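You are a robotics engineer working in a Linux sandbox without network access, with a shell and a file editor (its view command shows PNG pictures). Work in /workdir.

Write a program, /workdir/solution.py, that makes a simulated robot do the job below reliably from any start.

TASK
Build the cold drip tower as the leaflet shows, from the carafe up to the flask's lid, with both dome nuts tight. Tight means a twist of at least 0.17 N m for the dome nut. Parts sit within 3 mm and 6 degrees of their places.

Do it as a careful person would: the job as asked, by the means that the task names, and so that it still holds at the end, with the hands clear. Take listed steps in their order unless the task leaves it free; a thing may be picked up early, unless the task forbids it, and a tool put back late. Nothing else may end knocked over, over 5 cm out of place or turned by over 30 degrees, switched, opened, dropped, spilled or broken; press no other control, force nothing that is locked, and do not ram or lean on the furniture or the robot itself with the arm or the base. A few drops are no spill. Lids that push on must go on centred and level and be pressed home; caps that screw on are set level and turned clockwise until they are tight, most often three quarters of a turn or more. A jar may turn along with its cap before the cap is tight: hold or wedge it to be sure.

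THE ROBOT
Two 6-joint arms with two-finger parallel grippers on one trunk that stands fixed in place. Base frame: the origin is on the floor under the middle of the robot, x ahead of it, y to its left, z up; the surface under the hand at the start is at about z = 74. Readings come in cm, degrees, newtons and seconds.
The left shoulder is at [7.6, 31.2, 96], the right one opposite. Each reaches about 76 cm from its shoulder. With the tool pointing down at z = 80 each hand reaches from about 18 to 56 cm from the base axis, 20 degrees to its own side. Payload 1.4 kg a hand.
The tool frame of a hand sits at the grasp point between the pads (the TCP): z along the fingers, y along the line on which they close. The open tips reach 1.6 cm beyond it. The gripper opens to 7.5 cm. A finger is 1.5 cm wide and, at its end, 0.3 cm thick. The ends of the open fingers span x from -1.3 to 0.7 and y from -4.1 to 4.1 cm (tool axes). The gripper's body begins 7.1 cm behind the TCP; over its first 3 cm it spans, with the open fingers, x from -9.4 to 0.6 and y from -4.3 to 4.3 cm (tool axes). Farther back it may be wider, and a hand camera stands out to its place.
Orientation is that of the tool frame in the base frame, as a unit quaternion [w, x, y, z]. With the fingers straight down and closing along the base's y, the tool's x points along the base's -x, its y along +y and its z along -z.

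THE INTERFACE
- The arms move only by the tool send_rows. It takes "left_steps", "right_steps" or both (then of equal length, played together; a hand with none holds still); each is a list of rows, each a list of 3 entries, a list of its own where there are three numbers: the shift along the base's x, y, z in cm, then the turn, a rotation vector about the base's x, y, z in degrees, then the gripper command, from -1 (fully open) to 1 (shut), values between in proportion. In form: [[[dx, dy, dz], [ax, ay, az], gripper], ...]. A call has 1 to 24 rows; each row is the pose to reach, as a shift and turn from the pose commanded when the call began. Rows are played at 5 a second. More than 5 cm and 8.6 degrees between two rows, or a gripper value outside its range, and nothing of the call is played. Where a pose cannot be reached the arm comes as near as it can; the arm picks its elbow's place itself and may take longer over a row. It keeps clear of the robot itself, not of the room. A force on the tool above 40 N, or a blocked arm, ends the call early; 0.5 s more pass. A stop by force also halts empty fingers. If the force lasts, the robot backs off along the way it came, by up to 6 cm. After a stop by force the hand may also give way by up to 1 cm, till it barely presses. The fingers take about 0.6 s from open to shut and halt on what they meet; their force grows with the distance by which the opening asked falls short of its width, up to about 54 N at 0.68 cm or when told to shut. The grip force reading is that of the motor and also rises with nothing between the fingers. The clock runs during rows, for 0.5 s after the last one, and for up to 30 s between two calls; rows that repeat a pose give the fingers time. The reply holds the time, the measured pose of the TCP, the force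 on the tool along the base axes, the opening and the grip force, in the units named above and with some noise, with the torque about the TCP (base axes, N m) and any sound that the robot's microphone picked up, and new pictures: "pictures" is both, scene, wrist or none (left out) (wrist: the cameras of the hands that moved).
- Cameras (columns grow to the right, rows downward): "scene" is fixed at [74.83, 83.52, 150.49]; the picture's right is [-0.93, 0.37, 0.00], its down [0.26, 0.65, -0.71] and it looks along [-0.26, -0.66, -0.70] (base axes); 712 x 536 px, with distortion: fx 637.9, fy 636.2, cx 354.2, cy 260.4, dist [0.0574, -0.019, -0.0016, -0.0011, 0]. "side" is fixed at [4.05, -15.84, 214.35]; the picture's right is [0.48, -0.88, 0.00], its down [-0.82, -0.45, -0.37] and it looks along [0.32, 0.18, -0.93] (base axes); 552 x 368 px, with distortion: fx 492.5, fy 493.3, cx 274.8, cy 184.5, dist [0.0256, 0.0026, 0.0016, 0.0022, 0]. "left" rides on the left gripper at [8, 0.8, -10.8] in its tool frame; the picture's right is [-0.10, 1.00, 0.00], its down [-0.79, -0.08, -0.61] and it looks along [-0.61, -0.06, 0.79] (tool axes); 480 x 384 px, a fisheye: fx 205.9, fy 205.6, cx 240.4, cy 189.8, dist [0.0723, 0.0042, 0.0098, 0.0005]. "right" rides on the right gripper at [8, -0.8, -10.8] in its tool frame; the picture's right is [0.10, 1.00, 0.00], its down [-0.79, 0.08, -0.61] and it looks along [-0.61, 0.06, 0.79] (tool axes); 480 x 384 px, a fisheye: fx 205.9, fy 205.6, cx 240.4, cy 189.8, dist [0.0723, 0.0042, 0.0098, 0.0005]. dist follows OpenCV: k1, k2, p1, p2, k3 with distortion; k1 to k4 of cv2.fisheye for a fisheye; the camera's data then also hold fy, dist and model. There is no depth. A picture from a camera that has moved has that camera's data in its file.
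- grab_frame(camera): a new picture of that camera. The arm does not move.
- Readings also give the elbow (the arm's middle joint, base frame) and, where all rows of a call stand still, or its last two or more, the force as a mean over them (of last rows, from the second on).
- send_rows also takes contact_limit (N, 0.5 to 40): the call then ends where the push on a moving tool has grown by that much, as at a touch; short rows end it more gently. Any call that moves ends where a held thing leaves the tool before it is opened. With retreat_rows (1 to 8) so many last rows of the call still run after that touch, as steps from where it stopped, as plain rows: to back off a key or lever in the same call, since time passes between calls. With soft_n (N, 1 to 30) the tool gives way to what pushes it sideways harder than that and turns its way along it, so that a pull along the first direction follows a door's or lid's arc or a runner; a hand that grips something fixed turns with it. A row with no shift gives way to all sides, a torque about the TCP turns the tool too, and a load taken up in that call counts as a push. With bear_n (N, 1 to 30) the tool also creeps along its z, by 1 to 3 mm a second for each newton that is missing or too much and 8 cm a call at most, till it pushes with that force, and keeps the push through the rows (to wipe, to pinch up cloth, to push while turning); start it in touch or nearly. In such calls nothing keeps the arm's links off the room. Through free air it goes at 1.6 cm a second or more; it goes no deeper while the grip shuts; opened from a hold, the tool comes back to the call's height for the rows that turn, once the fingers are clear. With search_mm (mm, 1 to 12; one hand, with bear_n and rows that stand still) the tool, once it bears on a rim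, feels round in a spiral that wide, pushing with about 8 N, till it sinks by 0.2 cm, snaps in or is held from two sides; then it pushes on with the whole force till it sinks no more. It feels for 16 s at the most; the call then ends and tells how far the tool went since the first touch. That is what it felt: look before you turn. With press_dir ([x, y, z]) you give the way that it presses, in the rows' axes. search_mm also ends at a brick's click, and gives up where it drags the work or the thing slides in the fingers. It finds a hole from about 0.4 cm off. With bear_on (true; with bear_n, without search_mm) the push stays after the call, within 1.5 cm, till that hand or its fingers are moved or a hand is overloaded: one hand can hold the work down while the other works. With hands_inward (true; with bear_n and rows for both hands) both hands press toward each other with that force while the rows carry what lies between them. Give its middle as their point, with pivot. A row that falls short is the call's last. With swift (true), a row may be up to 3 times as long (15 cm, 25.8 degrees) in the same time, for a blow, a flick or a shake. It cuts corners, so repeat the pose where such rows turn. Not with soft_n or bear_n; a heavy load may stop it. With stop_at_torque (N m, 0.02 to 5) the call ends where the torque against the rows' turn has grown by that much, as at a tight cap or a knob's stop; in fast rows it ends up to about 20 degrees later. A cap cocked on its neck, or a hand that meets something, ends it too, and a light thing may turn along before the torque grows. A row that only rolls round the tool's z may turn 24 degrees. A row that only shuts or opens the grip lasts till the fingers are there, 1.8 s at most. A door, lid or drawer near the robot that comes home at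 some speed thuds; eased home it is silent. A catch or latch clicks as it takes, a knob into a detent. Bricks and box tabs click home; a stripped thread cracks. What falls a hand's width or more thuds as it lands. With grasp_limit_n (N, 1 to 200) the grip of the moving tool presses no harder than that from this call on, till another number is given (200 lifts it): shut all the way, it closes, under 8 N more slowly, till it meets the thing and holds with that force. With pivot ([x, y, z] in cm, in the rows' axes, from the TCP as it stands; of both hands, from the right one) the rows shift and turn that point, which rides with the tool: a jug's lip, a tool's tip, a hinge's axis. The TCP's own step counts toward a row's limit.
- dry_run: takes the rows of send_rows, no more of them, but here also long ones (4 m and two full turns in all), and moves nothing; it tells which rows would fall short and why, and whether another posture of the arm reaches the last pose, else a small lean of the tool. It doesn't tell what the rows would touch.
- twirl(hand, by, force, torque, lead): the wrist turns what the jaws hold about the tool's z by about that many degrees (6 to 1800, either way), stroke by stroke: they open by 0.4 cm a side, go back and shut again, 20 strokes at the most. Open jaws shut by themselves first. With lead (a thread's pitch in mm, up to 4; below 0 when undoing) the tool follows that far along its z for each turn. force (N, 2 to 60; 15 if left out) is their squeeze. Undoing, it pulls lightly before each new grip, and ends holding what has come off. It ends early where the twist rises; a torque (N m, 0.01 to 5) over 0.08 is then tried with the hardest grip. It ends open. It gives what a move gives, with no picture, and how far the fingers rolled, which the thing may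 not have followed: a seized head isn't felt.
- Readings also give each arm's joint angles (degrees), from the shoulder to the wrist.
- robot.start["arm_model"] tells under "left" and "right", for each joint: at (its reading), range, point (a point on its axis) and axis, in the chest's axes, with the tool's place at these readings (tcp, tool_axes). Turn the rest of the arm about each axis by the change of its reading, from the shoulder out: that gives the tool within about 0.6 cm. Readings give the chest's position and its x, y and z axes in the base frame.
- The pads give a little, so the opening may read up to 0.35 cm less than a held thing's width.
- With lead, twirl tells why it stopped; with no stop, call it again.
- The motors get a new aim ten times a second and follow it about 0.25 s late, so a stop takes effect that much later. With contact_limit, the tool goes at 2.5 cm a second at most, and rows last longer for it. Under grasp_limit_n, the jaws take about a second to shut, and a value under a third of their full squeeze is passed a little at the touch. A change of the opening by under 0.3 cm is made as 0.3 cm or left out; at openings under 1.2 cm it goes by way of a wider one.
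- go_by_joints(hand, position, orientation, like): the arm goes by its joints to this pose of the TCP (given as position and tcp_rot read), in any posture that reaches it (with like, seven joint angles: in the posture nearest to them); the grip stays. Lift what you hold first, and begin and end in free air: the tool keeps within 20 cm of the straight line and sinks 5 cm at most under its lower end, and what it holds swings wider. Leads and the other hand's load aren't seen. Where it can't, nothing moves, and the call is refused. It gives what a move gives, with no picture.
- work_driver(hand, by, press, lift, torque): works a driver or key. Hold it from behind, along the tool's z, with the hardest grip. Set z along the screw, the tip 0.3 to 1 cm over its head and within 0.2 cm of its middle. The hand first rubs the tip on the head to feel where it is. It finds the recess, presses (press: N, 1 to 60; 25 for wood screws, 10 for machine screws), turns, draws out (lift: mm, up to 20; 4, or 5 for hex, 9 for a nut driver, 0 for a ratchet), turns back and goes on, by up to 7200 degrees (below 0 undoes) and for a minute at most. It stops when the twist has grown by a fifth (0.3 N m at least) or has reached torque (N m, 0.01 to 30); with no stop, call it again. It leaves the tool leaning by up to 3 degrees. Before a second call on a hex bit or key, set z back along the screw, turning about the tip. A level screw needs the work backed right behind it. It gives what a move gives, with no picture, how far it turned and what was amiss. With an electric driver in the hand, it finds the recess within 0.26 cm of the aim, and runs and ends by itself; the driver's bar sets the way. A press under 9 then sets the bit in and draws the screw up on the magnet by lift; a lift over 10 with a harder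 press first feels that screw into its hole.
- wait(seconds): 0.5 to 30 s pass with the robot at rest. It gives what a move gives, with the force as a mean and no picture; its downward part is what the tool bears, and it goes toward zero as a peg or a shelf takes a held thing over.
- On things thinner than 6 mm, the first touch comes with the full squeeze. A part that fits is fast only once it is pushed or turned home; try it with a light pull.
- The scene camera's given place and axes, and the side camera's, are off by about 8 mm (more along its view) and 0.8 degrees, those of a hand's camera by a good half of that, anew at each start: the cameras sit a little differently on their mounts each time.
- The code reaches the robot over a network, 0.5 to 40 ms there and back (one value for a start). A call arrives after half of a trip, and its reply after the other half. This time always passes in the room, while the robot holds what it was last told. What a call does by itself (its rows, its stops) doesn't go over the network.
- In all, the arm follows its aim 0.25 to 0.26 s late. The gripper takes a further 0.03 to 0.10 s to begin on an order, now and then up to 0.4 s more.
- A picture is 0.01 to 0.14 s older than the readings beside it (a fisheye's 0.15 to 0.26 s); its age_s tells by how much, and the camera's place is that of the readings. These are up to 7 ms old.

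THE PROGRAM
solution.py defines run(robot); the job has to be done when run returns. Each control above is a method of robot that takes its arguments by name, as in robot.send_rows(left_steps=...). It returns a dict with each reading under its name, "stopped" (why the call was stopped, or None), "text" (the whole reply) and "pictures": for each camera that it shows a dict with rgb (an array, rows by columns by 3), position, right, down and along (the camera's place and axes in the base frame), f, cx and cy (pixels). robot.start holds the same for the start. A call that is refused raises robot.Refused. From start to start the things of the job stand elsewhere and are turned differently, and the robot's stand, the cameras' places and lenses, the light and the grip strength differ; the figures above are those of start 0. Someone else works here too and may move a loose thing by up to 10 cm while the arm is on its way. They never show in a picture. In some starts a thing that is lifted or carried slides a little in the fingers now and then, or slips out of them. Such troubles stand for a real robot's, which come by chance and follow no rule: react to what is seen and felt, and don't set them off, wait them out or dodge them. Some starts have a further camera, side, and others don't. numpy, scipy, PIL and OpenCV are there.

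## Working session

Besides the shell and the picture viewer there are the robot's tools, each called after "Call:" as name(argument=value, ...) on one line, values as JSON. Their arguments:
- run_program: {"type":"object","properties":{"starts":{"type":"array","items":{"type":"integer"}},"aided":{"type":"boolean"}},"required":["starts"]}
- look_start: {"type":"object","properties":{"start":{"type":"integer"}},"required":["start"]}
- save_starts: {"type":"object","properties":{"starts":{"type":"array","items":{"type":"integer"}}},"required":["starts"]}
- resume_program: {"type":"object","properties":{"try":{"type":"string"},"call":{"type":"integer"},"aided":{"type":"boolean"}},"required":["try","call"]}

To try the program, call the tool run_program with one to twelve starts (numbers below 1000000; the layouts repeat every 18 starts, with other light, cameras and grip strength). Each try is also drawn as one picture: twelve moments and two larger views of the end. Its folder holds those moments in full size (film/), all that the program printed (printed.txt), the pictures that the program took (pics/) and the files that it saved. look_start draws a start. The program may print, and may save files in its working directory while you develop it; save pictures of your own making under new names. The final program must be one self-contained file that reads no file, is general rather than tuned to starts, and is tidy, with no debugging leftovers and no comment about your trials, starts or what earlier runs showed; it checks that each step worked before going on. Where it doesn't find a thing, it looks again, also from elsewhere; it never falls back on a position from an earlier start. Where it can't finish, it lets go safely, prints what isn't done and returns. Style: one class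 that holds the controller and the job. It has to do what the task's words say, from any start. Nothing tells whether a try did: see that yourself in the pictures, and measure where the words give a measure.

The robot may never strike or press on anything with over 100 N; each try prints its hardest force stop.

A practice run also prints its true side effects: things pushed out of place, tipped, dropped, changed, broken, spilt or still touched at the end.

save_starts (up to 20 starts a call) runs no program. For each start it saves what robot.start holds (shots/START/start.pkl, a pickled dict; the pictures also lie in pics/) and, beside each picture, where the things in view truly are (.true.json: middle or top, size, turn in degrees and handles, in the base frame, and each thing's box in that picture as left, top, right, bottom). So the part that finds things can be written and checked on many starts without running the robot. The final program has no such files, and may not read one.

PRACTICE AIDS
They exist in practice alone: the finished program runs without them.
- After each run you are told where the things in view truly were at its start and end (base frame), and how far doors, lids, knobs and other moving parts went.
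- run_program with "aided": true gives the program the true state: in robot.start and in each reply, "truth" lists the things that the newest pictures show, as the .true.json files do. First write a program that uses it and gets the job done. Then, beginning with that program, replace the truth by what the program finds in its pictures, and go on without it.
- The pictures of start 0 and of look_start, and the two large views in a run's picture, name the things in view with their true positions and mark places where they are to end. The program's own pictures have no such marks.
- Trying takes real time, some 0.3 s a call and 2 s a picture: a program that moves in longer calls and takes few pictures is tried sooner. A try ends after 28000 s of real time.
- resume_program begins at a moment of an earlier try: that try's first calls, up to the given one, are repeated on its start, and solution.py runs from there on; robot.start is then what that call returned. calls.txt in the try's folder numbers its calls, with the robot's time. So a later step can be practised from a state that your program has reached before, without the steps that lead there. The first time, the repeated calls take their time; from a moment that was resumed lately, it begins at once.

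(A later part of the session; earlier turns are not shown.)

Call:
run_program(starts=[121,123,125,126,127,129,130,131,133,134,135,137], aided=true)

```text
start 121: the program ran to its end; ended at 1387 s after 872 calls; force stops 0; side effects: none; picture: runs/059_start121/film.png
truly, at the start (base frame, cm): drip tower base middle [50.9, 12.1, 87.8], turned 92.0 degrees; small carafe middle [61.7, 49.7, 78.7], turned -91.0 degrees; drip collar middle [52.2, 49.9, 75.5], turned -91.0 degrees; tower shelf middle [70.3, -3.0, 75.7], turned 64.0 degrees; tower shelf middle [56.2, -22.4, 76.1], turned -109.0 degrees; spacer tube middle [49.1, -7.3, 79.6], turned -93.0 degrees; spacer tube middle [48.2, -27.3, 79.6], turned -93.0 degrees; grounds beaker middle [61.6, 41.2, 78.0], turned -91.0 degrees; stem filter middle [52.1, 41.4, 76.7], turned -91.0 degrees; spreader dish middle [51.9, 32.9, 75.2], turned -91.0 degrees; drip valve middle [47.1, -17.2, 76.4], turned -93.0 degrees; flask seal middle [42.7, 46.1, 75.5], turned -91.0 degrees; water flask middle [61.4, 32.7, 79.1], turned -91.0 degrees; flask lid middle [42.5, 37.1, 75.9], turned -91.0 degrees; dome nut middle [43.3, -9.5, 75.6], turned 87.0 degrees; dome nut middle [42.6, -24.5, 75.6], turned 87.0 degrees
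truly, at the end (base frame, cm): drip tower base middle [44.5, 8.5, 87.8], turned 90.0 degrees; small carafe middle [44.5, 8.5, 79.9], turned -80.0 degrees; drip collar middle [44.6, 8.5, 84.4], turned -106.0 degrees; tower shelf middle [44.4, 8.5, 99.8], turned 90.0 degrees; tower shelf middle [44.5, 8.6, 88.1], turned -90.0 degrees; spacer tube middle [44.6, 16.3, 93.9], turned -129.0 degrees; spacer tube middle [44.5, 0.7, 93.9], turned -60.0 degrees; grounds beaker middle [44.4, 8.6, 91.1], turned -62.0 degrees; stem filter middle [44.5, 8.7, 91.4], turned -122.0 degrees; spreader dish middle [44.3, 8.6, 94.9], turned -107.0 degrees; drip valve middle [44.4, 8.5, 100.2], turned -65.0 degrees; flask seal middle [44.5, 8.4, 101.9], turned -144.0 degrees; water flask middle [44.5, 8.5, 105.9], turned -123.0 degrees; flask lid middle [44.5, 8.4, 111.5], turned -134.0 degrees; dome nut middle [44.6, 16.3, 101.6], turned 77.0 degrees; dome nut middle [44.5, 0.7, 101.6], turned 87.0 degrees
The tower is built.
parts 15 wall 3124 cpu 313

start 123: the program ran to its end; ended at 1442 s after 924 calls; force stops 0; side effects: none; picture: runs/059_start123/film.png
truly, at the start (base frame, cm): drip tower base middle [36.7, 11.8, 87.8], turned 177.0 degrees; small carafe middle [43.3, 50.0, 78.7], turned -93.0 degrees; drip collar middle [35.8, 50.1, 75.5], turned -29.0 degrees; tower shelf middle [47.3, -22.7, 76.1], turned -116.0 degrees; tower shelf middle [36.3, -19.0, 76.2], turned -91.0 degrees; spacer tube middle [29.3, -8.8, 79.6], turned -91.0 degrees; spacer tube middle [28.9, -28.8, 79.6], turned -91.0 degrees; grounds beaker middle [42.9, 41.5, 78.0], turned -93.0 degrees; stem filter middle [33.4, 42.0, 76.7], turned -93.0 degrees; spreader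 dish middle [32.9, 33.5, 75.2], turned -93.0 degrees; drip valve middle [27.6, -18.8, 76.4], turned -91.0 degrees; flask seal middle [24.1, 47.0, 75.5], turned -93.0 degrees; water flask middle [42.4, 33.0, 79.1], turned -93.0 degrees; flask lid middle [23.7, 38.0, 75.9], turned -93.0 degrees; dome nut middle [23.6, -11.2, 75.6], turned 89.0 degrees; dome nut middle [23.3, -26.2, 75.6], turned 89.0 degrees
truly, at the end (base frame, cm): drip tower base middle [36.7, 11.9, 87.8], turned 177.0 degrees; small carafe middle [36.8, 12.0, 79.9], turned -163.0 degrees; drip collar middle [36.7, 12.0, 84.4], turned -154.0 degrees; tower shelf middle [36.7, 11.9, 99.8], turned -3.0 degrees; tower shelf middle [36.8, 11.9, 88.1], turned -2.0 degrees; spacer tube middle [44.6, 11.5, 93.9], turned -63.0 degrees; spacer tube middle [29.0, 12.4, 93.9], turned 30.0 degrees; grounds beaker middle [36.8, 12.0, 91.1], turned -112.0 degrees; stem filter middle [36.9, 11.9, 91.4], turned 170.0 degrees; spreader dish middle [36.9, 11.9, 94.9], turned 143.0 degrees; drip valve middle [36.7, 12.0, 100.2], turned -129.0 degrees; flask seal middle [36.7, 12.0, 102.0], turned 125.0 degrees; water flask middle [36.7, 12.1, 106.0], turned -127.0 degrees; flask lid middle [36.7, 12.2, 111.6], turned 139.0 degrees; dome nut middle [44.5, 11.5, 101.6], turned -167.0 degrees; dome nut middle [28.9, 12.3, 101.6], turned 24.0 degrees
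Setback: the beaker is not in the hand as it should be
Setback: stopped in row 9 (left hand): the held thing left the tool; the commanded pose is now the measured one
Setback: stopped in row 6 (left hand): the held thing left the tool; the commanded pose is now the measured one
Setback: stopped in row 6 (right hand): the held thing left the tool; the commanded pose is now the measured one
The tower is built.
parts 15 wall 3267 cpu 262

start 125: the program ran to its end; ended at 1164 s after 797 calls; force stops 0; side effects: none; picture: runs/059_start125/film.png
truly, at the start (base frame, cm): drip tower base middle [58.4, -4.0, 87.8], turned 32.0 degrees; small carafe middle [61.9, 34.7, 78.7], turned -89.0 degrees; drip collar middle [54.7, 33.3, 75.5], turned 15.0 degrees; tower shelf middle [65.7, -32.2, 76.2], turned -111.0 degrees; tower shelf middle [55.0, -33.2, 76.2], turned -93.0 degrees; spacer tube middle [48.3, -22.9, 79.6], turned -93.0 degrees; spacer tube middle [47.4, -42.9, 79.6], turned -93.0 degrees; grounds beaker middle [62.1, 26.2, 78.0], turned -89.0 degrees; stem filter middle [52.6, 26.0, 76.7], turned -89.0 degrees; spreader dish middle [52.7, 17.5, 75.2], turned -89.0 degrees; drip valve middle [46.4, -32.8, 76.4], turned -93.0 degrees; flask seal middle [43.0, 30.4, 75.5], turned -89.0 degrees; water flask middle [62.2, 17.7, 79.1], turned -89.0 degrees; flask lid middle [43.1, 21.4, 75.9], turned -89.0 degrees; dome nut middle [42.5, -25.2, 75.6], turned 87.0 degrees; dome nut middle [41.8, -40.2, 75.6], turned 87.0 degrees
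truly, at the end (base frame, cm): drip tower base middle [43.7, -1.6, 87.8], turned 85.0 degrees; small carafe middle [43.7, -1.6, 79.9], turned -84.0 degrees; drip collar middle [43.7, -1.6, 84.4], turned 12.0 degrees; tower shelf middle [43.7, -1.6, 99.8], turned -95.0 degrees; tower shelf middle [43.8, -1.6, 88.1], turned -95.0 degrees; spacer tube middle [43.1, -9.4, 93.9], turned -76.0 degrees; spacer tube middle [44.3, 6.1, 93.9], turned -34.0 degrees; grounds beaker middle [43.8, -1.6, 91.1], turned -68.0 degrees; stem filter middle [44.0, -1.6, 91.4], turned -118.0 degrees; spreader dish middle [43.9, -1.6, 94.9], turned -97.0 degrees; drip valve middle [43.8, -1.6, 100.2], turned -75.0 degrees; flask seal middle [43.7, -1.5, 101.9], turned -130.0 degrees; water flask middle [43.7, -1.5, 105.9], turned -118.0 degrees; flask lid middle [43.7, -1.5, 111.5], turned -118.0 degrees; dome nut middle [44.3, 6.1, 101.6], turned 82.0 degrees; dome nut middle [43.0, -9.4, 101.6], turned 98.0 degrees
The tower is built.
parts 15 wall 2593 cpu 164

start 126: the program ran to its end; ended at 1254 s after 807 calls; force stops 0; side effects: none; picture: runs/059_start126/film.png
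truly, at the start (base frame, cm): drip tower base middle [52.6, 10.1, 87.8], turned -18.0 degrees; small carafe middle [56.6, 52.0, 78.7], turned -83.0 degrees; drip collar middle [48.3, 51.8, 75.5], turned 81.0 degrees; tower shelf middle [60.3, -12.4, 76.1], turned 69.0 degrees; tower shelf middle [49.7, -18.9, 76.2], turned -89.0 degrees; spacer tube middle [42.2, -9.1, 79.6], turned -89.0 degrees; spacer tube middle [42.7, -29.1, 79.6], turned -89.0 degrees; grounds beaker middle [57.6, 43.6, 78.0], turned -83.0 degrees; stem filter middle [48.2, 42.4, 76.7], turned -83.0 degrees; spreader dish middle [49.2, 34.0, 75.2], turned -83.0 degrees; drip valve middle [41.0, -19.1, 76.4], turned -89.0 degrees; flask seal middle [38.2, 45.8, 75.5], turned -83.0 degrees; water flask middle [58.6, 35.1, 79.1], turned -83.0 degrees; flask lid middle [39.3, 36.8, 75.9], turned -83.0 degrees; dome nut middle [36.6, -11.7, 75.6], turned 91.0 degrees; dome nut middle [36.9, -26.7, 75.6], turned 91.0 degrees
truly, at the end (base frame, cm): drip tower base middle [40.0, 5.6, 87.8], turned -85.0 degrees; small carafe middle [40.0, 5.6, 79.9], turned -87.0 degrees; drip collar middle [40.1, 5.6, 84.4], turned 95.0 degrees; tower shelf middle [40.1, 5.7, 99.8], turned 95.0 degrees; tower shelf middle [40.1, 5.6, 88.1], turned -85.0 degrees; spacer tube middle [39.4, 13.4, 93.9], turned -93.0 degrees; spacer tube middle [40.7, -2.1, 93.9], turned -57.0 degrees; grounds beaker middle [40.2, 5.6, 91.1], turned -60.0 degrees; stem filter middle [40.3, 5.6, 91.4], turned -120.0 degrees; spreader dish middle [40.3, 5.6, 94.9], turned -94.0 degrees; drip valve middle [40.1, 5.7, 100.2], turned -58.0 degrees; flask seal middle [40.1, 5.6, 101.9], turned -137.0 degrees; water flask middle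 [40.1, 5.6, 105.9], turned -118.0 degrees; flask lid middle [40.1, 5.7, 111.5], turned -129.0 degrees; dome nut middle [40.7, -2.2, 101.6], turned 66.0 degrees; dome nut middle [39.3, 13.4, 101.6], turned 102.0 degrees
The tower is built.
parts 15 wall 2984 cpu 234

start 127: the program ran to its end; ended at 1285 s after 900 calls; force stops 0; side effects: none; picture: runs/059_start127/film.png
truly, at the start (base frame, cm): drip tower base middle [44.9, 5.9, 87.8], turned -33.0 degrees; small carafe middle [52.7, 45.9, 78.7], turned -94.0 degrees; drip collar middle [43.2, 46.5, 75.5], turned -94.0 degrees; tower shelf middle [57.0, -20.7, 76.1], turned -80.0 degrees; tower shelf middle [46.1, -24.1, 76.2], turned -91.0 degrees; spacer tube middle [39.0, -14.0, 79.6], turned -91.0 degrees; spacer tube middle [38.8, -34.0, 79.6], turned -91.0 degrees; grounds beaker middle [52.1, 37.4, 78.0], turned -94.0 degrees; stem filter middle [45.0, 39.1, 76.7], turned -112.0 degrees; spreader dish middle [42.1, 29.5, 75.2], turned -94.0 degrees; drip valve middle [37.4, -24.0, 76.4], turned -91.0 degrees; flask seal middle [33.5, 43.1, 75.5], turned -94.0 degrees; water flask middle [51.6, 29.0, 79.1], turned -94.0 degrees; flask lid middle [32.9, 34.1, 75.9], turned -94.0 degrees; dome nut middle [33.3, -16.4, 75.6], turned 89.0 degrees; dome nut middle [33.2, -31.4, 75.6], turned 89.0 degrees
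truly, at the end (base frame, cm): drip tower base middle [37.9, 6.3, 87.8], turned 3.0 degrees; small carafe middle [37.9, 6.3, 79.9], turned -165.0 degrees; drip collar middle [37.9, 6.2, 84.4], turned -130.0 degrees; tower shelf middle [37.8, 6.4, 99.8], turned 3.0 degrees; tower shelf middle [37.8, 6.4, 88.1], turned 3.0 degrees; spacer tube middle [45.6, 6.7, 93.9], turned -87.0 degrees; spacer tube middle [30.0, 5.9, 93.9], turned -15.0 degrees; grounds beaker middle [37.9, 6.4, 91.1], turned -141.0 degrees; stem filter middle [37.9, 6.3, 91.4], turned -168.0 degrees; spreader dish middle [37.8, 6.3, 94.9], turned 175.0 degrees; drip valve middle [37.8, 6.4, 100.2], turned -27.0 degrees; flask seal middle [37.8, 6.4, 101.9], turned -178.0 degrees; water flask middle [37.8, 6.4, 105.9], turned -128.0 degrees; flask lid middle [37.8, 6.5, 111.5], turned 173.0 degrees; dome nut middle [45.6, 6.7, 101.6], turned 89.0 degrees; dome nut middle [30.1, 6.0, 101.6], turned 152.0 degrees
The tower is built.
parts 15 wall 3312 cpu 213

start 129: the program ran to its end; ended at 1248 s after 847 calls; force stops 0; side effects: none; picture: runs/059_start129/film.png
truly, at the start (base frame, cm): drip tower base middle [62.8, 3.7, 87.8], turned 0.0 degrees; small carafe middle [62.7, 40.1, 78.7], turned -89.0 degrees; drip collar middle [53.2, 39.8, 75.5], turned -89.0 degrees; tower shelf middle [67.8, -36.5, 76.0], turned 93.0 degrees; tower shelf middle [55.2, -29.1, 76.2], turned -90.0 degrees; spacer tube middle [48.0, -19.1, 79.6], turned -90.0 degrees; spacer tube middle [48.0, -39.1, 79.6], turned -90.0 degrees; grounds beaker middle [62.9, 31.6, 78.0], turned -89.0 degrees; stem filter middle [54.1, 30.1, 76.7], turned 95.0 degrees; spreader dish middle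 [53.6, 22.8, 75.2], turned -89.0 degrees; drip valve middle [46.5, -29.1, 76.4], turned -90.0 degrees; flask seal middle [43.8, 35.6, 75.5], turned -89.0 degrees; water flask middle [63.1, 23.1, 79.1], turned -89.0 degrees; flask lid middle [44.0, 26.6, 75.9], turned -89.0 degrees; dome nut middle [42.3, -21.6, 75.6], turned 90.0 degrees; dome nut middle [42.3, -36.6, 75.6], turned 90.0 degrees
truly, at the end (base frame, cm): drip tower base middle [43.8, 1.4, 87.8], turned 87.0 degrees; small carafe middle [43.8, 1.3, 79.9], turned -84.0 degrees; drip collar middle [43.8, 1.2, 84.4], turned -103.0 degrees; tower shelf middle [43.8, 1.4, 99.8], turned 86.0 degrees; tower shelf middle [43.8, 1.3, 88.1], turned -94.0 degrees; spacer tube middle [43.2, -6.4, 93.9], turned -73.0 degrees; spacer tube middle [44.2, 9.1, 93.9], turned -33.0 degrees; grounds beaker middle [43.8, 1.3, 91.1], turned -65.0 degrees; stem filter middle [43.9, 1.4, 91.4], turned 62.0 degrees; spreader dish middle [43.9, 1.3, 94.9], turned -58.0 degrees; drip valve middle [43.7, 1.4, 100.2], turned -74.0 degrees; flask seal middle [43.8, 1.3, 101.9], turned -137.0 degrees; water flask middle [43.7, 1.4, 105.9], turned -118.0 degrees; flask lid middle [43.8, 1.3, 111.5], turned -117.0 degrees; dome nut middle [44.2, 9.1, 101.6], turned 80.0 degrees; dome nut middle [43.3, -6.4, 101.6], turned 105.0 degrees
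The tower is built.
parts 15 wall 2933 cpu 202

start 130: the simulator could not run this start; take another

start 131: the program ran to its end; ended at 1270 s after 837 calls; force stops 0; side effects: none; picture: runs/059_start131/film.png
truly, at the start (base frame, cm): drip tower base middle [38.7, 12.9, 87.8], turned -148.0 degrees; small carafe middle [43.2, 50.1, 78.7], turned -95.0 degrees; drip collar middle [33.8, 51.0, 75.5], turned -95.0 degrees; tower shelf middle [48.0, -14.7, 76.1], turned -73.0 degrees; tower shelf middle [36.8, -18.6, 76.2], turned -87.0 degrees; spacer tube middle [29.1, -9.0, 79.6], turned -87.0 degrees; spacer tube middle [30.1, -28.9, 79.6], turned -87.0 degrees; grounds beaker middle [41.1, 42.5, 78.0], turned -24.0 degrees; stem filter middle [33.0, 42.6, 76.7], turned -95.0 degrees; spreader dish middle [32.2, 34.1, 75.2], turned -95.0 degrees; drip valve middle [28.1, -19.0, 76.4], turned -87.0 degrees; flask seal middle [23.9, 47.9, 75.5], turned -95.0 degrees; water flask middle [41.6, 33.2, 79.1], turned -95.0 degrees; flask lid middle [23.1, 39.0, 75.9], turned -95.0 degrees; dome nut middle [23.5, -11.7, 75.6], turned 93.0 degrees; dome nut middle [24.3, -26.7, 75.6], turned 93.0 degrees
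truly, at the end (base frame, cm): drip tower base middle [38.5, 6.9, 87.8], turned -177.0 degrees; small carafe middle [38.6, 6.9, 79.9], turned -138.0 degrees; drip collar middle [38.5, 6.9, 84.4], turned -126.0 degrees; tower shelf middle [38.5, 6.9, 99.8], turned 3.0 degrees; tower shelf middle [38.5, 6.8, 88.1], turned 3.0 degrees; spacer tube middle [30.8, 6.4, 93.9], turned -119.0 degrees; spacer tube middle [46.3, 7.4, 93.9], turned 14.0 degrees; grounds beaker middle [38.5, 6.8, 91.1], turned -85.0 degrees; stem filter middle [38.4, 6.8, 91.4], turned -176.0 degrees; spreader dish middle [38.6, 6.7, 94.9], turned -131.0 degrees; drip valve middle [38.4, 7.0, 100.2], turned -99.0 degrees; flask seal middle [38.4, 7.0, 101.9], turned 111.0 degrees; water flask middle [38.5, 7.0, 105.9], turned -133.0 degrees; flask lid middle [38.4, 6.9, 111.5], turned 136.0 degrees; dome nut middle [30.7, 6.4, 101.6], turned 32.0 degrees; dome nut middle [46.3, 7.3, 101.6], turned 124.0 degrees
The tower is built.
parts 15 wall 3000 cpu 191

start 133: the program ran to its end; ended at 1250 s after 851 calls; force stops 0; side effects: none; picture: runs/059_start133/film.png
truly, at the start (base frame, cm): drip tower base middle [62.3, 8.3, 87.8], turned 147.0 degrees; small carafe middle [63.8, 44.7, 78.7], turned -90.0 degrees; drip collar middle [54.3, 44.7, 75.5], turned -90.0 degrees; tower shelf middle [69.4, -19.0, 75.9], turned -92.0 degrees; tower shelf middle [56.1, -23.0, 76.2], turned -92.0 degrees; spacer tube middle [49.3, -12.7, 79.6], turned -92.0 degrees; spacer tube middle [48.5, -32.7, 79.6], turned -92.0 degrees; grounds beaker middle [63.8, 36.2, 78.0], turned -90.0 degrees; stem filter middle [52.7, 38.4, 76.7], turned -84.0 degrees; spreader dish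 middle [54.3, 27.7, 75.2], turned -90.0 degrees; drip valve middle [47.4, -22.6, 76.4], turned -92.0 degrees; flask seal middle [44.8, 40.7, 75.5], turned -90.0 degrees; water flask middle [63.8, 27.7, 79.1], turned -90.0 degrees; flask lid middle [44.8, 31.7, 75.9], turned -90.0 degrees; dome nut middle [43.5, -15.0, 75.6], turned 88.0 degrees; dome nut middle [42.9, -30.0, 75.6], turned 88.0 degrees
truly, at the end (base frame, cm): drip tower base middle [45.8, 2.7, 87.8], turned 88.0 degrees; small carafe middle [45.8, 2.7, 79.9], turned -84.0 degrees; drip collar middle [45.9, 2.7, 84.4], turned -76.0 degrees; tower shelf middle [45.8, 2.7, 99.8], turned -92.0 degrees; tower shelf middle [45.8, 2.8, 88.1], turned -92.0 degrees; spacer tube middle [45.7, -5.0, 93.9], turned -113.0 degrees; spacer tube middle [46.0, 10.5, 93.9], turned -27.0 degrees; grounds beaker middle [45.8, 2.8, 91.1], turned -67.0 degrees; stem filter middle [45.9, 2.8, 91.4], turned -116.0 degrees; spreader dish middle [45.8, 2.8, 94.9], turned -92.0 degrees; drip valve middle [45.7, 2.8, 100.2], turned -62.0 degrees; flask seal middle [45.7, 2.8, 101.9], turned -133.0 degrees; water flask middle [45.8, 2.8, 105.9], turned -118.0 degrees; flask lid middle [45.7, 2.7, 111.5], turned -124.0 degrees; dome nut middle [46.1, 10.5, 101.6], turned 48.0 degrees; dome nut middle [45.6, -5.1, 101.6], turned 53.0 degrees
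The tower is built.
parts 15 wall 3026 cpu 224

start 134: the program ran to its end; ended at 1152 s after 776 calls; force stops 0; side effects: none; picture: runs/059_start134/film.png
truly, at the start (base frame, cm): drip tower base middle [46.7, 6.1, 87.8], turned -109.0 degrees; small carafe middle [47.5, 45.4, 78.7], turned -94.0 degrees; drip collar middle [38.0, 46.1, 75.5], turned -94.0 degrees; tower shelf middle [54.0, -27.9, 75.8], turned 74.0 degrees; tower shelf middle [40.7, -23.4, 76.2], turned -96.0 degrees; spacer tube middle [34.6, -12.7, 79.6], turned -96.0 degrees; spacer tube middle [32.4, -32.5, 79.6], turned -96.0 degrees; grounds beaker middle [46.8, 36.9, 78.0], turned -94.0 degrees; stem filter middle [38.9, 36.8, 76.7], turned 12.0 degrees; spreader dish middle [36.7, 29.2, 75.2], turned -94.0 degrees; drip valve middle [32.0, -22.4, 76.4], turned -96.0 degrees; flask seal middle [28.2, 42.9, 75.5], turned -94.0 degrees; water flask middle [46.2, 28.5, 79.1], turned -94.0 degrees; flask lid middle [27.6, 33.9, 75.9], turned -94.0 degrees; dome nut middle [28.7, -14.5, 75.6], turned 84.0 degrees; dome nut middle [27.0, -29.4, 75.6], turned 84.0 degrees
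truly, at the end (base frame, cm): drip tower base middle [40.8, 4.9, 87.8], turned -99.0 degrees; small carafe middle [40.9, 4.8, 79.9], turned -101.0 degrees; drip collar middle [41.0, 4.8, 84.4], turned -108.0 degrees; tower shelf middle [40.8, 4.9, 99.8], turned 80.0 degrees; tower shelf middle [40.8, 4.9, 88.1], turned -100.0 degrees; spacer tube middle [42.0, 12.5, 93.9], turned -97.0 degrees; spacer tube middle [39.6, -2.8, 93.9], turned 0.0 degrees; grounds beaker middle [40.9, 4.9, 91.1], turned -67.0 degrees; stem filter middle [41.0, 4.9, 91.4], turned -37.0 degrees; spreader dish middle [41.0, 4.9, 94.9], turned -123.0 degrees; drip valve middle [40.8, 4.8, 100.2], turned -125.0 degrees; flask seal middle [40.7, 4.8, 101.9], turned 138.0 degrees; water flask middle [40.7, 4.9, 105.9], turned -130.0 degrees; flask lid middle [40.8, 4.9, 111.5], turned 141.0 degrees; dome nut middle [42.0, 12.6, 101.6], turned 102.0 degrees; dome nut middle [39.5, -2.8, 101.6], turned 10.0 degrees
Setback: the carafe is not where it was
The tower is built.
parts 15 wall 2667 cpu 177

start 135: the program ran to its end; ended at 869 s after 580 calls; force stops 0; side effects: none; picture: runs/059_start135/film.png
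truly, at the start (base frame, cm): drip tower base middle [38.5, 12.9, 87.8], turned -113.0 degrees; small carafe middle [47.4, 52.1, 78.7], turned -90.0 degrees; drip collar middle [40.0, 51.4, 75.5], turned -88.0 degrees; tower shelf middle [52.3, -17.4, 76.1], turned 102.0 degrees; tower shelf middle [40.6, -19.8, 76.2], turned -96.0 degrees; spacer tube middle [34.5, -9.1, 79.6], turned -96.0 degrees; spacer tube middle [32.4, -29.0, 79.6], turned -96.0 degrees; grounds beaker middle [47.4, 43.6, 78.0], turned -90.0 degrees; stem filter middle [37.9, 43.6, 76.7], turned -90.0 degrees; spreader dish middle [38.0, 35.1, 75.2], turned -90.0 degrees; drip valve middle [32.0, -18.9, 76.4], turned -96.0 degrees; flask seal middle [28.4, 48.0, 75.5], turned -90.0 degrees; water flask middle [47.5, 35.1, 79.1], turned -90.0 degrees; flask lid middle [28.5, 39.0, 75.9], turned -90.0 degrees; dome nut middle [28.6, -11.0, 75.6], turned 84.0 degrees; dome nut middle [27.0, -25.9, 75.6], turned 84.0 degrees
truly, at the end (base frame, cm): drip tower base middle [38.5, 4.7, 87.8], turned -172.0 degrees; small carafe middle [38.5, 4.8, 79.9], turned -164.0 degrees; drip collar middle [38.4, 4.7, 84.4], turned -140.0 degrees; tower shelf middle [38.6, 4.7, 99.8], turned -173.0 degrees; tower shelf middle [38.6, 4.6, 88.1], turned 8.0 degrees; spacer tube middle [46.3, 5.8, 93.9], turned -106.0 degrees; spacer tube middle [30.8, 3.7, 93.9], turned 12.0 degrees; grounds beaker middle [38.6, 4.6, 91.1], turned -134.0 degrees; stem filter middle [38.7, 4.6, 91.4], turned -150.0 degrees; spreader dish middle [38.6, 4.6, 94.9], turned -169.0 degrees; drip valve middle [32.1, -18.9, 76.4], turned -96.0 degrees; flask seal middle [28.4, 48.0, 75.5], turned -90.0 degrees; water flask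 middle [47.5, 35.1, 79.1], turned -90.0 degrees; flask lid middle [28.5, 39.0, 75.9], turned -90.0 degrees; dome nut middle [46.2, 5.8, 101.6], turned 82.0 degrees; dome nut middle [25.5, -20.9, 75.6], turned 78.0 degrees
Setback: stopped in row 6 (left hand): the held thing left the tool; the commanded pose is now the measured one
Setback: no hand can take the nut to its place
Setback: no hand can take the nut to its place
Setback: no hand can take the nut to its place
Setback: no hand can take the nut to its place
Setback: no hand can take the nut to its place
Setback: no hand can take the nut to its place
Stopped: no hand can take the nut to its place. Not done: nut, valve, seal, flask, lid
parts 10 wall 1890 cpu 175

start 137: the program ran to its end; ended at 1515 s after 825 calls; force stops 0; side effects: tower nut0 on the floor; picture: runs/059_start137/film.png
truly, at the start (base frame, cm): drip tower base middle [49.3, 2.0, 87.8], turned 13.0 degrees; small carafe middle [58.5, 41.9, 78.7], turned -89.0 degrees; drip collar middle [47.4, 40.9, 75.5], turned -45.0 degrees; tower shelf middle [50.5, -14.0, 75.4], turned 176.0 degrees; tower shelf middle [51.7, -29.9, 76.2], turned -96.0 degrees; spacer tube middle [45.5, -19.2, 79.6], turned -96.0 degrees; spacer tube middle [43.5, -39.1, 79.6], turned -96.0 degrees; grounds beaker middle [58.7, 33.4, 78.0], turned -89.0 degrees; stem filter middle [49.2, 33.2, 76.7], turned -89.0 degrees; spreader dish middle [49.4, 24.7, 75.2], turned -89.0 degrees; drip valve middle [43.0, -29.0, 76.4], turned -96.0 degrees; flask seal middle [39.6, 37.5, 75.5], turned -89.0 degrees; water flask middle [58.9, 24.9, 79.1], turned -89.0 degrees; flask lid middle [39.8, 28.5, 75.9], turned -89.0 degrees; dome nut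 middle [39.6, -21.2, 75.6], turned 84.0 degrees; dome nut middle [38.1, -36.1, 75.6], turned 84.0 degrees
truly, at the end (base frame, cm): drip tower base middle [44.9, 5.0, 87.8], turned 6.0 degrees; small carafe middle [44.9, 5.1, 79.9], turned -155.0 degrees; drip collar middle [45.0, 5.0, 84.4], turned -126.0 degrees; tower shelf middle [45.0, 5.0, 99.8], turned 6.0 degrees; tower shelf middle [44.9, 5.0, 88.1], turned 6.0 degrees; spacer tube middle [52.8, 5.8, 93.9], turned -73.0 degrees; spacer tube middle [37.2, 4.3, 93.9], turned -31.0 degrees; grounds beaker middle [44.9, 4.9, 91.1], turned -135.0 degrees; stem filter middle [45.0, 4.8, 91.4], turned -131.0 degrees; spreader dish middle [44.9, 4.8, 94.9], turned 147.0 degrees; drip valve middle [43.0, -29.0, 76.4], turned -96.0 degrees; flask seal middle [39.6, 37.5, 75.5], turned -89.0 degrees; water flask middle [58.9, 24.9, 79.1], turned -89.0 degrees; flask lid middle [39.8, 28.5, 75.9], turned -89.0 degrees; dome nut middle [104.1, -53.8, 1.2], turned 136.0 degrees; dome nut middle [52.7, 5.8, 101.6], turned 73.0 degrees
Setback: stopped in row 9 (left hand): the held thing left the tool; the commanded pose is now the measured one
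Setback: no hand can take the nut to its place
Setback: no hand can take the nut to its place
Setback: no hand can take the nut to its place
Setback: no hand can take the nut to its place
Setback: no hand can take the nut to its place
Setback: no hand can take the nut to its place
Setback: no hand can take the nut to its place
Stopped: no hand can take the nut to its place. Not done: nut, valve, seal, flask, lid
parts 10 wall 3193 cpu 635
```

```bash
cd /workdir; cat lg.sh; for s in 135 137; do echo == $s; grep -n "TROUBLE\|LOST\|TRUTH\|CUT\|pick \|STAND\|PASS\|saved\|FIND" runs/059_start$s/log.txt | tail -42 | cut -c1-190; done
```

```text
#!/bin/bash
# lg.sh run [from-pattern] : short log
f=$(ls -d /workdir/runs/${1}*/ | head -1)log.txt
[ -d /workdir/runs/$1 ] && f=/workdir/runs/$1/log.txt
grep -v -e "${X:- look }" -e '^  File' -e '^    ' -e 'joints allow' -e 'head pan' -e 'stops so far' -e 'REPLY stopped' $f | sed -n "/${2:-.}/,\$p" | sed 's/  */ /g; s/\[ /[/g' | cut -c1-${W:-190}
== 135
82:[101 181s] == saved 2
83:[101 181s] pick shelf right az -21 tilt 27 worst 2.1 [ 40.93 -19.97  75.43]
121:[145 240s] == saved 3
122:[145 240s] pick beaker left az -29 tilt 45 worst 1.6 [47.6  43.59 74.33]
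148:[178 282s] == saved 4
149:[178 282s] pick filter left az 24 tilt 20 worst 1.8 [38.02 43.6  74.46]
178:[213 325s] == saved 5
179:[213 325s] pick dish left az 13 tilt 36 worst 1.4 [38.09 35.04 74.37]
205:[244 363s] == saved 6
206:[244 363s] pick spacer right az 55 tilt 52 worst 1.2 [34.62 -9.13 74.41]
247:[292 416s] == saved 7
248:[292 416s] pick spacer right az -51 tilt 45 worst 1.2 [ 32.54 -29.1   74.36]
283:[336 466s] == saved 8
284:[336 466s] pick shelf right az -56 tilt 25 worst 1.1 [ 52.35 -17.47  75.45]
343:[401 538s] == saved 9
344:[401 538s] pick nut left az -69 tilt 36 worst 2.0 [ 28.68 -10.98  74.4 ]
435:[542 788s] == saved 10
436:[542 788s] pick nut left az -89 tilt 36 worst 2.0 [ 27.14 -26.04  74.38]
443:[555 811s] CUT stopped in row 6 (left hand): the held thing left the tool; the commanded pose is now the measured one
444:[555 811s] TROUBLE RuntimeError('stopped in row 6 (left hand): the held thing left the tool; the commanded pose is now the measured one') drive:1832 < follow:1837 < glide:1841 < go:1896 
445:[555 811s] == saved t1
446:[555 811s] LOST nut [ 25.47 -18.    84.98] gap 0.0
447:[556 812s] FIND AGAIN nut [ 25.47 -18.    74.4 ]
449:[559 820s] TRUTH elsewhere nut [25.5, -20.9, 75.6] tilt 0 yaw 78.0
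451:[559 820s] FIND AGAIN nut [ 25.67 -20.89  74.25]
453:[562 826s] TROUBLE RuntimeError('no hand can take the nut to its place') fetch:2136 < add_part:2383 < add_part:2757 < noted:2718
454:[562 826s] == saved t2
455:[562 826s] FIND AGAIN nut [ 25.81 -20.83  74.16]
457:[565 834s] TROUBLE RuntimeError('no hand can take the nut to its place') fetch:2136 < add_part:2383 < add_part:2757 < noted:2718
458:[565 834s] == saved t3
459:[565 834s] FIND AGAIN nut [ 25.89 -20.76  73.99]
461:[568 840s] TROUBLE RuntimeError('no hand can take the nut to its place') fetch:2136 < add_part:2383 < add_part:2757 < noted:2718
462:[568 840s] == saved t4
463:[568 840s] FIND AGAIN nut [ 26.01 -20.72  73.78]
465:[571 847s] TROUBLE RuntimeError('no hand can take the nut to its place') fetch:2136 < add_part:2383 < add_part:2757 < noted:2718
466:[571 847s] == saved t5
467:[571 847s] FIND AGAIN nut [ 26.04 -20.74  73.73]
469:[574 854s] TROUBLE RuntimeError('no hand can take the nut to its place') fetch:2136 < add_part:2383 < add_part:2757 < noted:2718
470:[574 854s] == saved t6
471:[574 854s] FIND AGAIN nut [ 25.95 -20.75  73.81]
473:[577 860s] TROUBLE RuntimeError('no hand can take the nut to its place') fetch:2136 < add_part:2383 < add_part:2757 < noted:2718
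474:[577 860s] == saved t7
== 137
344:[423 662s] STAND shelf [ 51.67 -30.34  75.55] (0,)
351:[435 692s] pick shelf right az -58 tilt 33 worst 0.8 [ 51.64 -30.38  75.57]
387:[476 740s] == saved 9
388:[476 740s] pick nut left az -58 tilt 42 worst 2.5 [ 39.55 -21.44  74.44]
396:[490 763s] CUT stopped in row 9 (left hand): the held thing left the tool; the commanded pose is now the measured one
397:[490 763s] TROUBLE RuntimeError('stopped in row 9 (left hand): the held thing left the tool; the commanded pose is now the measured one') drive:1832 < follow:1837 < glide:1841 < go:1896 
398:[490 763s] == saved t1
399:[490 763s] LOST nut [ 30.36 -20.25  78.69] gap 1.11
400:[491 764s] FIND AGAIN nut [ 30.36 -20.25  74.  ]
402:[495 775s] TRUTH elsewhere nut [104.1, -53.8, 1.2] tilt 90 yaw 136.0
418:[509 824s] FIND AGAIN nut [47.56 -2.03 74.02]
435:[525 869s] FIND AGAIN nut [44.35 -3.28 75.22]
452:[541 914s] FIND AGAIN nut [45.05 -1.02 75.2 ]
469:[557 962s] FIND AGAIN nut [43.83 -2.21 73.99]
490:[578 1026s] FIND AGAIN nut [38.95  4.25 77.35]
507:[595 1070s] FIND AGAIN nut [47.25 -3.23 75.22]
524:[611 1117s] FIND AGAIN nut [45.11 -0.96 75.22]
547:[634 1183s] FIND AGAIN nut [53.16 11.92 75.19]
549:[637 1192s] pick nut right az -14 tilt 36 worst 2.3 [ 37.93 -36.44  74.4 ]
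554:[649 1210s] STAND nut [ 40.5 -21.5  74.4] (0,)
561:[661 1225s] pick nut left az -15 tilt 43 worst 1.2 [ 40.6  -21.35  74.28]
656:[808 1482s] == saved 10
657:[808 1482s] TROUBLE RuntimeError('no hand can take the nut to its place') fetch:2136 < add_part:2383 < add_part:2757 < noted:2718
658:[808 1482s] == saved t2
659:[808 1482s] FIND AGAIN nut [53.6  11.45 75.32]
661:[811 1488s] TROUBLE RuntimeError('no hand can take the nut to its place') fetch:2136 < add_part:2383 < add_part:2757 < noted:2718
662:[811 1488s] == saved t3
663:[811 1488s] FIND AGAIN nut [53.61 11.44 75.37]
665:[814 1494s] TROUBLE RuntimeError('no hand can take the nut to its place') fetch:2136 < add_part:2383 < add_part:2757 < noted:2718
666:[814 1494s] == saved t4
667:[814 1494s] FIND AGAIN nut [53.66 11.45 75.38]
669:[816 1498s] TROUBLE RuntimeError('no hand can take the nut to its place') fetch:2136 < add_part:2383 < add_part:2757 < noted:2718
670:[816 1498s] == saved t5
671:[816 1498s] FIND AGAIN nut [53.69 11.5  75.37]
673:[818 1501s] TROUBLE RuntimeError('no hand can take the nut to its place') fetch:2136 < add_part:2383 < add_part:2757 < noted:2718
674:[818 1501s] == saved t6
675:[818 1501s] FIND AGAIN nut [53.72 11.47 75.39]
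677:[820 1505s] TROUBLE RuntimeError('no hand can take the nut to its place') fetch:2136 < add_part:2383 < add_part:2757 < noted:2718
678:[820 1505s] == saved t7
679:[820 1505s] FIND AGAIN nut [53.79 11.48 75.4 ]
681:[822 1509s] TROUBLE RuntimeError('no hand can take the nut to its place') fetch:2136 < add_part:2383 < add_part:2757 < noted:2718
682:[822 1509s] == saved t8
```

```bash
cd /workdir; sed -n 436,453p runs/059_start135/log.txt | cut -c1-260; echo; sed -n 388,403p runs/059_start137/log.txt | cut -c1-260; ls runs/059_start137 | grep -v "^f[0-9]" | tr '\n' ' '; grep -n "^ *48[6-9]\|^ *49[01]" runs/059_start137/calls.txt | cut -c1-700
```

```text
[542 788s] pick nut left az -89 tilt 36 worst 2.0 [ 27.14 -26.04  74.38]
[546 798s]   RELOCATE left [ 0.2   0.26 -0.73 -0.66 -0.11  0.23]
[546 798s]   f237 look l valv:0.81/1.0/204 nut:0.96/1.0/82 err[-0.08 -0.27 -0.03] lean 0.0/0
[549 801s]   f238 look l valv:0.85/1.0/210 nut:0.79/0.9/72 err[-0.11 -0.32 -0.01] lean 0.0/0
[554 807s]   f239 look l valv:0.84/1.0/204 nut*:0.81/0.8/61 err[-0.09 -0.37  0.07] lean 1.4/1
[554 807s]  gap 2.3 grip moved [-0.05  0.04 -0.13 -1.17  0.37  1.01]
[554 807s] seat nut
[555 811s] CUT stopped in row 6 (left hand): the held thing left the tool; the commanded pose is now the measured one
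[555 811s] TROUBLE RuntimeError('stopped in row 6 (left hand): the held thing left the tool; the commanded pose is now the measured one') drive:1832 < follow:1837 < glide:1841 < go:1896 < travel:1901 < bring:2146 < seat:2214 < seat:2703 < add_part:2385 < add_p
[555 811s] == saved t1
[555 811s] LOST nut [ 25.47 -18.    84.98] gap 0.0
[556 812s] FIND AGAIN nut [ 25.47 -18.    74.4 ]
[559 820s]   f240 look r shel:-? shel:-? base:0.87/0.9/85 spac:-? 
[559 820s] TRUTH elsewhere nut [25.5, -20.9, 75.6] tilt 0 yaw 78.0
[559 820s]   f241 find r ['nut'] nut:0.96/1.0/48 nut err[ 0.08 -0.03 -0.17] lean 5.0/0
[559 820s] FIND AGAIN nut [ 25.67 -20.89  74.25]
[562 826s]   f241 look r shel:0.94/0.8/16 shel:-? base:0.89/0.9/79 spac:0.84/0.8/20 
[562 826s] TROUBLE RuntimeError('no hand can take the nut to its place') fetch:2136 < add_part:2383 < add_part:2757 < noted:2718

[476 740s] pick nut left az -58 tilt 42 worst 2.5 [ 39.55 -21.44  74.44]
[479 749s]   f225 look l valv:0.79/0.7/95 nut:0.96/1.0/76 err[-0.01 -0.57  0.03] lean 0.1/0
[482 752s]   RELOCATE left [-0.16  0.46 -0.25 -2.54 -0.89  0.08]
[482 752s]   f226 look l valv:0.93/0.9/94 nut:0.86/1.0/72 err[-0.03 -0.57  0.03] lean 0.2/0
[489 760s]   f227 look l valv:0.60/0.9/31 nut*:0.90/0.9/52 err[-0.22 -0.65  0.38] lean 0.8/1
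[489 760s]  gap 2.31 grip moved [-0.04 -0.   -0.3  -0.46 -0.29  0.03]
[489 760s] seat nut
[490 763s] REPLY heard thud
[490 763s] CUT stopped in row 9 (left hand): the held thing left the tool; the commanded pose is now the measured one
[490 763s] TROUBLE RuntimeError('stopped in row 9 (left hand): the held thing left the tool; the commanded pose is now the measured one') drive:1832 < follow:1837 < glide:1841 < go:1896 < travel:1901 < bring:2146 < seat:2214 < seat:2703 < add_part:2385 < add_p
[490 763s] == saved t1
[490 763s] LOST nut [ 30.36 -20.25  78.69] gap 1.11
[491 764s] FIND AGAIN nut [ 30.36 -20.25  74.  ]
[495 775s]   f228 look r shel:1.00/0.9/10 shel:-? base:0.95/0.9/65 spac:0.71/0.6/11 
[495 775s] TRUTH elsewhere nut [104.1, -53.8, 1.2] tilt 90 yaw 136.0
[495 775s]   f229 find r ['nut']  
calls.txt film film.png final.json log.txt pics printed.txt solution.py state_0.pkl state_1.pkl state_10.pkl state_2.pkl state_3.pkl state_4.pkl state_5.pkl state_6.pkl state_7.pkl state_8.pkl state_9.pkl state_survey.pkl state_t1.pkl state_t2.pkl state_t3.pkl state_t4.pkl state_t5.pkl state_t6.pkl state_t7.pkl state_t8.pkl 486:486 757.0 s send_rows
487:487 757.9 s send_rows
488:488 760.2 s send_rows
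489:489 760.2 s grab_frame
490:490 763.3 s send_rows
491:491 764.3 s send_rows
```

```bash
cd /workdir; for s in 121 123 125 126 127 129 131 133 134 135 137; do echo "$s: $(grep "pick nut\|STAND nut\|PASS" runs/059_start$s/log.txt | sed 's/^\[[^]]*\] //; s/  */ /g' | tr '\n' ';')"; done; grep -n "TROUBLE\|LOST\|TRUTH\|pick \|STAND\|PASS" runs/059_start123/log.txt | cut -c1-170
```

```text
121: pick nut left az -33 tilt 36 worst 2.0 [43.34 -9.17 74.38];pick nut right az 12 tilt 36 worst 2.3 [ 42.56 -24.34 74.4 ];
123: PASS beaker left [ 30.45 7.71 105.59] lean 61;pick nut left az -93 tilt 36 worst 1.1 [ 23.59 -11.34 74.42];pick nut left az -161 tilt 41 worst 1.0 [ 23.28 -11.01 74.32];pick nut right az 91 tilt 36 worst 1.0 [ 23.25 -26.46 74.41];pick nut right az 97 tilt 41 worst 1.0 [ 23.46 -23.18 74.34];
125: pick nut left az -56 tilt 42 worst 0.8 [ 42.82 -25.33 74.43];pick nut right az -15 tilt 36 worst 2.3 [ 42.34 -40.4 74.4 ];
126: pick nut right az 41 tilt 36 worst 2.2 [ 36.57 -11.74 74.4 ];pick nut left az -63 tilt 42 worst 1.0 [ 36.88 -26.9 74.36];
127: pick nut left az -61 tilt 36 worst 2.3 [ 33.54 -16.43 74.4 ];pick nut right az -37 tilt 36 worst 2.0 [ 33.36 -31.5 74.41];
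129: pick nut left az -42 tilt 42 worst 2.2 [ 42.74 -21.36 74.4 ];pick nut right az -9 tilt 36 worst 2.2 [ 42.83 -36.46 74.38];
131: pick nut left az -85 tilt 36 worst 1.8 [ 24.27 -26.56 74.4 ];pick nut right az 87 tilt 30 worst 1.1 [ 23.55 -11.53 74.4 ];
133: pick nut left az -32 tilt 36 worst 2.1 [ 43.87 -15.24 74.4 ];pick nut right az -2 tilt 36 worst 2.5 [ 43.25 -30.25 74.42];
134: pick nut left az -68 tilt 36 worst 2.3 [ 28.75 -14.62 74.41];pick nut right az 82 tilt 36 worst 1.3 [ 26.97 -29.64 74.39];
135: pick nut left az -69 tilt 36 worst 2.0 [ 28.68 -10.98 74.4 ];pick nut left az -89 tilt 36 worst 2.0 [ 27.14 -26.04 74.38];
137: pick nut left az -58 tilt 42 worst 2.5 [ 39.55 -21.44 74.44];pick nut right az -14 tilt 36 worst 2.3 [ 37.93 -36.44 74.4 ];STAND nut [ 40.5 -21.5 74.4] (0,);pick nut left az -15 tilt 43 worst 1.2 [ 40.6 -21.35 74.28];
18:[12 25s] pick carafe left az -15 tilt 45 worst 1.1 [43.78 49.97 74.37]
45:[43 71s] pick collar left az 47 tilt 36 worst 1.4 [36.06 50.11 74.46]
69:[76 123s] pick shelf right az -31 tilt 30 worst 1.6 [ 36.41 -19.26  75.56]
111:[126 187s] pick beaker left az -31 tilt 45 worst 1.4 [43.16 41.45 74.33]
116:[141 209s] TROUBLE RuntimeError('the beaker is not in the hand as it should be') pick:2027 < pick:2706 < fetch:2127 < add_part:2383 < add_part:2757 < noted:2718
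120:[144 213s] TRUTH elsewhere beaker [44.3, 41.8, 78.0] tilt 0 yaw -81.0
121:[144 213s] pick beaker left az -32 tilt 45 worst 1.4 [44.77 41.78 74.25]
128:[156 236s] TROUBLE RuntimeError('stopped in row 9 (left hand): the held thing left the tool; the commanded pose is now the measured one') drive:1832 < follow:1837 < g
130:[156 236s] LOST beaker [53.8  48.24 85.16] gap 1.99
133:[159 241s] TRUTH elsewhere beaker [58.9, 49.8, 76.8] tilt 90 yaw -73.0
139:[163 252s] pick beaker left az 17 tilt 40 worst 0.8 [55.87 48.59 76.85]
144:[176 280s] PASS beaker left [ 30.45   7.71 105.59] lean 61
176:[217 339s] pick filter left az 31 tilt 26 worst 1.5 [33.63 42.   74.44]
209:[257 393s] pick dish left az 38 tilt 36 worst 1.4 [33.15 33.43 74.41]
233:[287 432s] pick spacer left az -63 tilt 45 worst 1.2 [29.47 -9.02 74.4 ]
275:[336 488s] pick spacer right az -66 tilt 45 worst 1.1 [ 29.06 -29.11  74.38]
314:[382 545s] pick shelf right az 71 tilt 26 worst 1.5 [ 47.43 -23.03  75.39]
319:[395 576s] STAND shelf [ 36.39 -19.19  75.55] (0,)
326:[407 604s] pick shelf left az -84 tilt 30 worst 2.0 [ 36.26 -19.19  75.45]
356:[447 669s] pick nut left az -93 tilt 36 worst 1.1 [ 23.59 -11.34  74.42]
360:[461 694s] TROUBLE RuntimeError('stopped in row 6 (left hand): the held thing left the tool; the commanded pose is now the measured one') drive:1832 < follow:1837 < g
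362:[461 694s] LOST nut [ 23.48 -11.44  78.7 ] gap 0.0
365:[466 706s] pick nut left az -161 tilt 41 worst 1.0 [ 23.28 -11.01  74.32]
457:[604 958s] pick nut right az 91 tilt 36 worst 1.0 [ 23.25 -26.46  74.41]
464:[617 981s] TROUBLE RuntimeError('stopped in row 6 (right hand): the held thing left the tool; the commanded pose is now the measured one') drive:1832 < follow:1837 < 
466:[617 981s] LOST nut [ 24.43 -19.28  86.95] gap 0.0
469:[620 984s] TRUTH elsewhere nut [23.6, -23.1, 75.6] tilt 0 yaw 82.0
473:[622 988s] pick nut right az 97 tilt 41 worst 1.0 [ 23.46 -23.18  74.34]
559:[748 1216s] pick valve right az 87 tilt 40 worst 2.2 [ 27.52 -18.96  74.39]
599:[792 1268s] pick seal left az 109 tilt 38 worst 2.0 [24.28 47.05 74.42]
637:[841 1335s] pick flask left az 2 tilt 48 worst 3.0 [42.57 32.96 74.26]
678:[885 1382s] pick lid left az 96 tilt 38 worst 1.5 [23.81 38.03 74.46]
```

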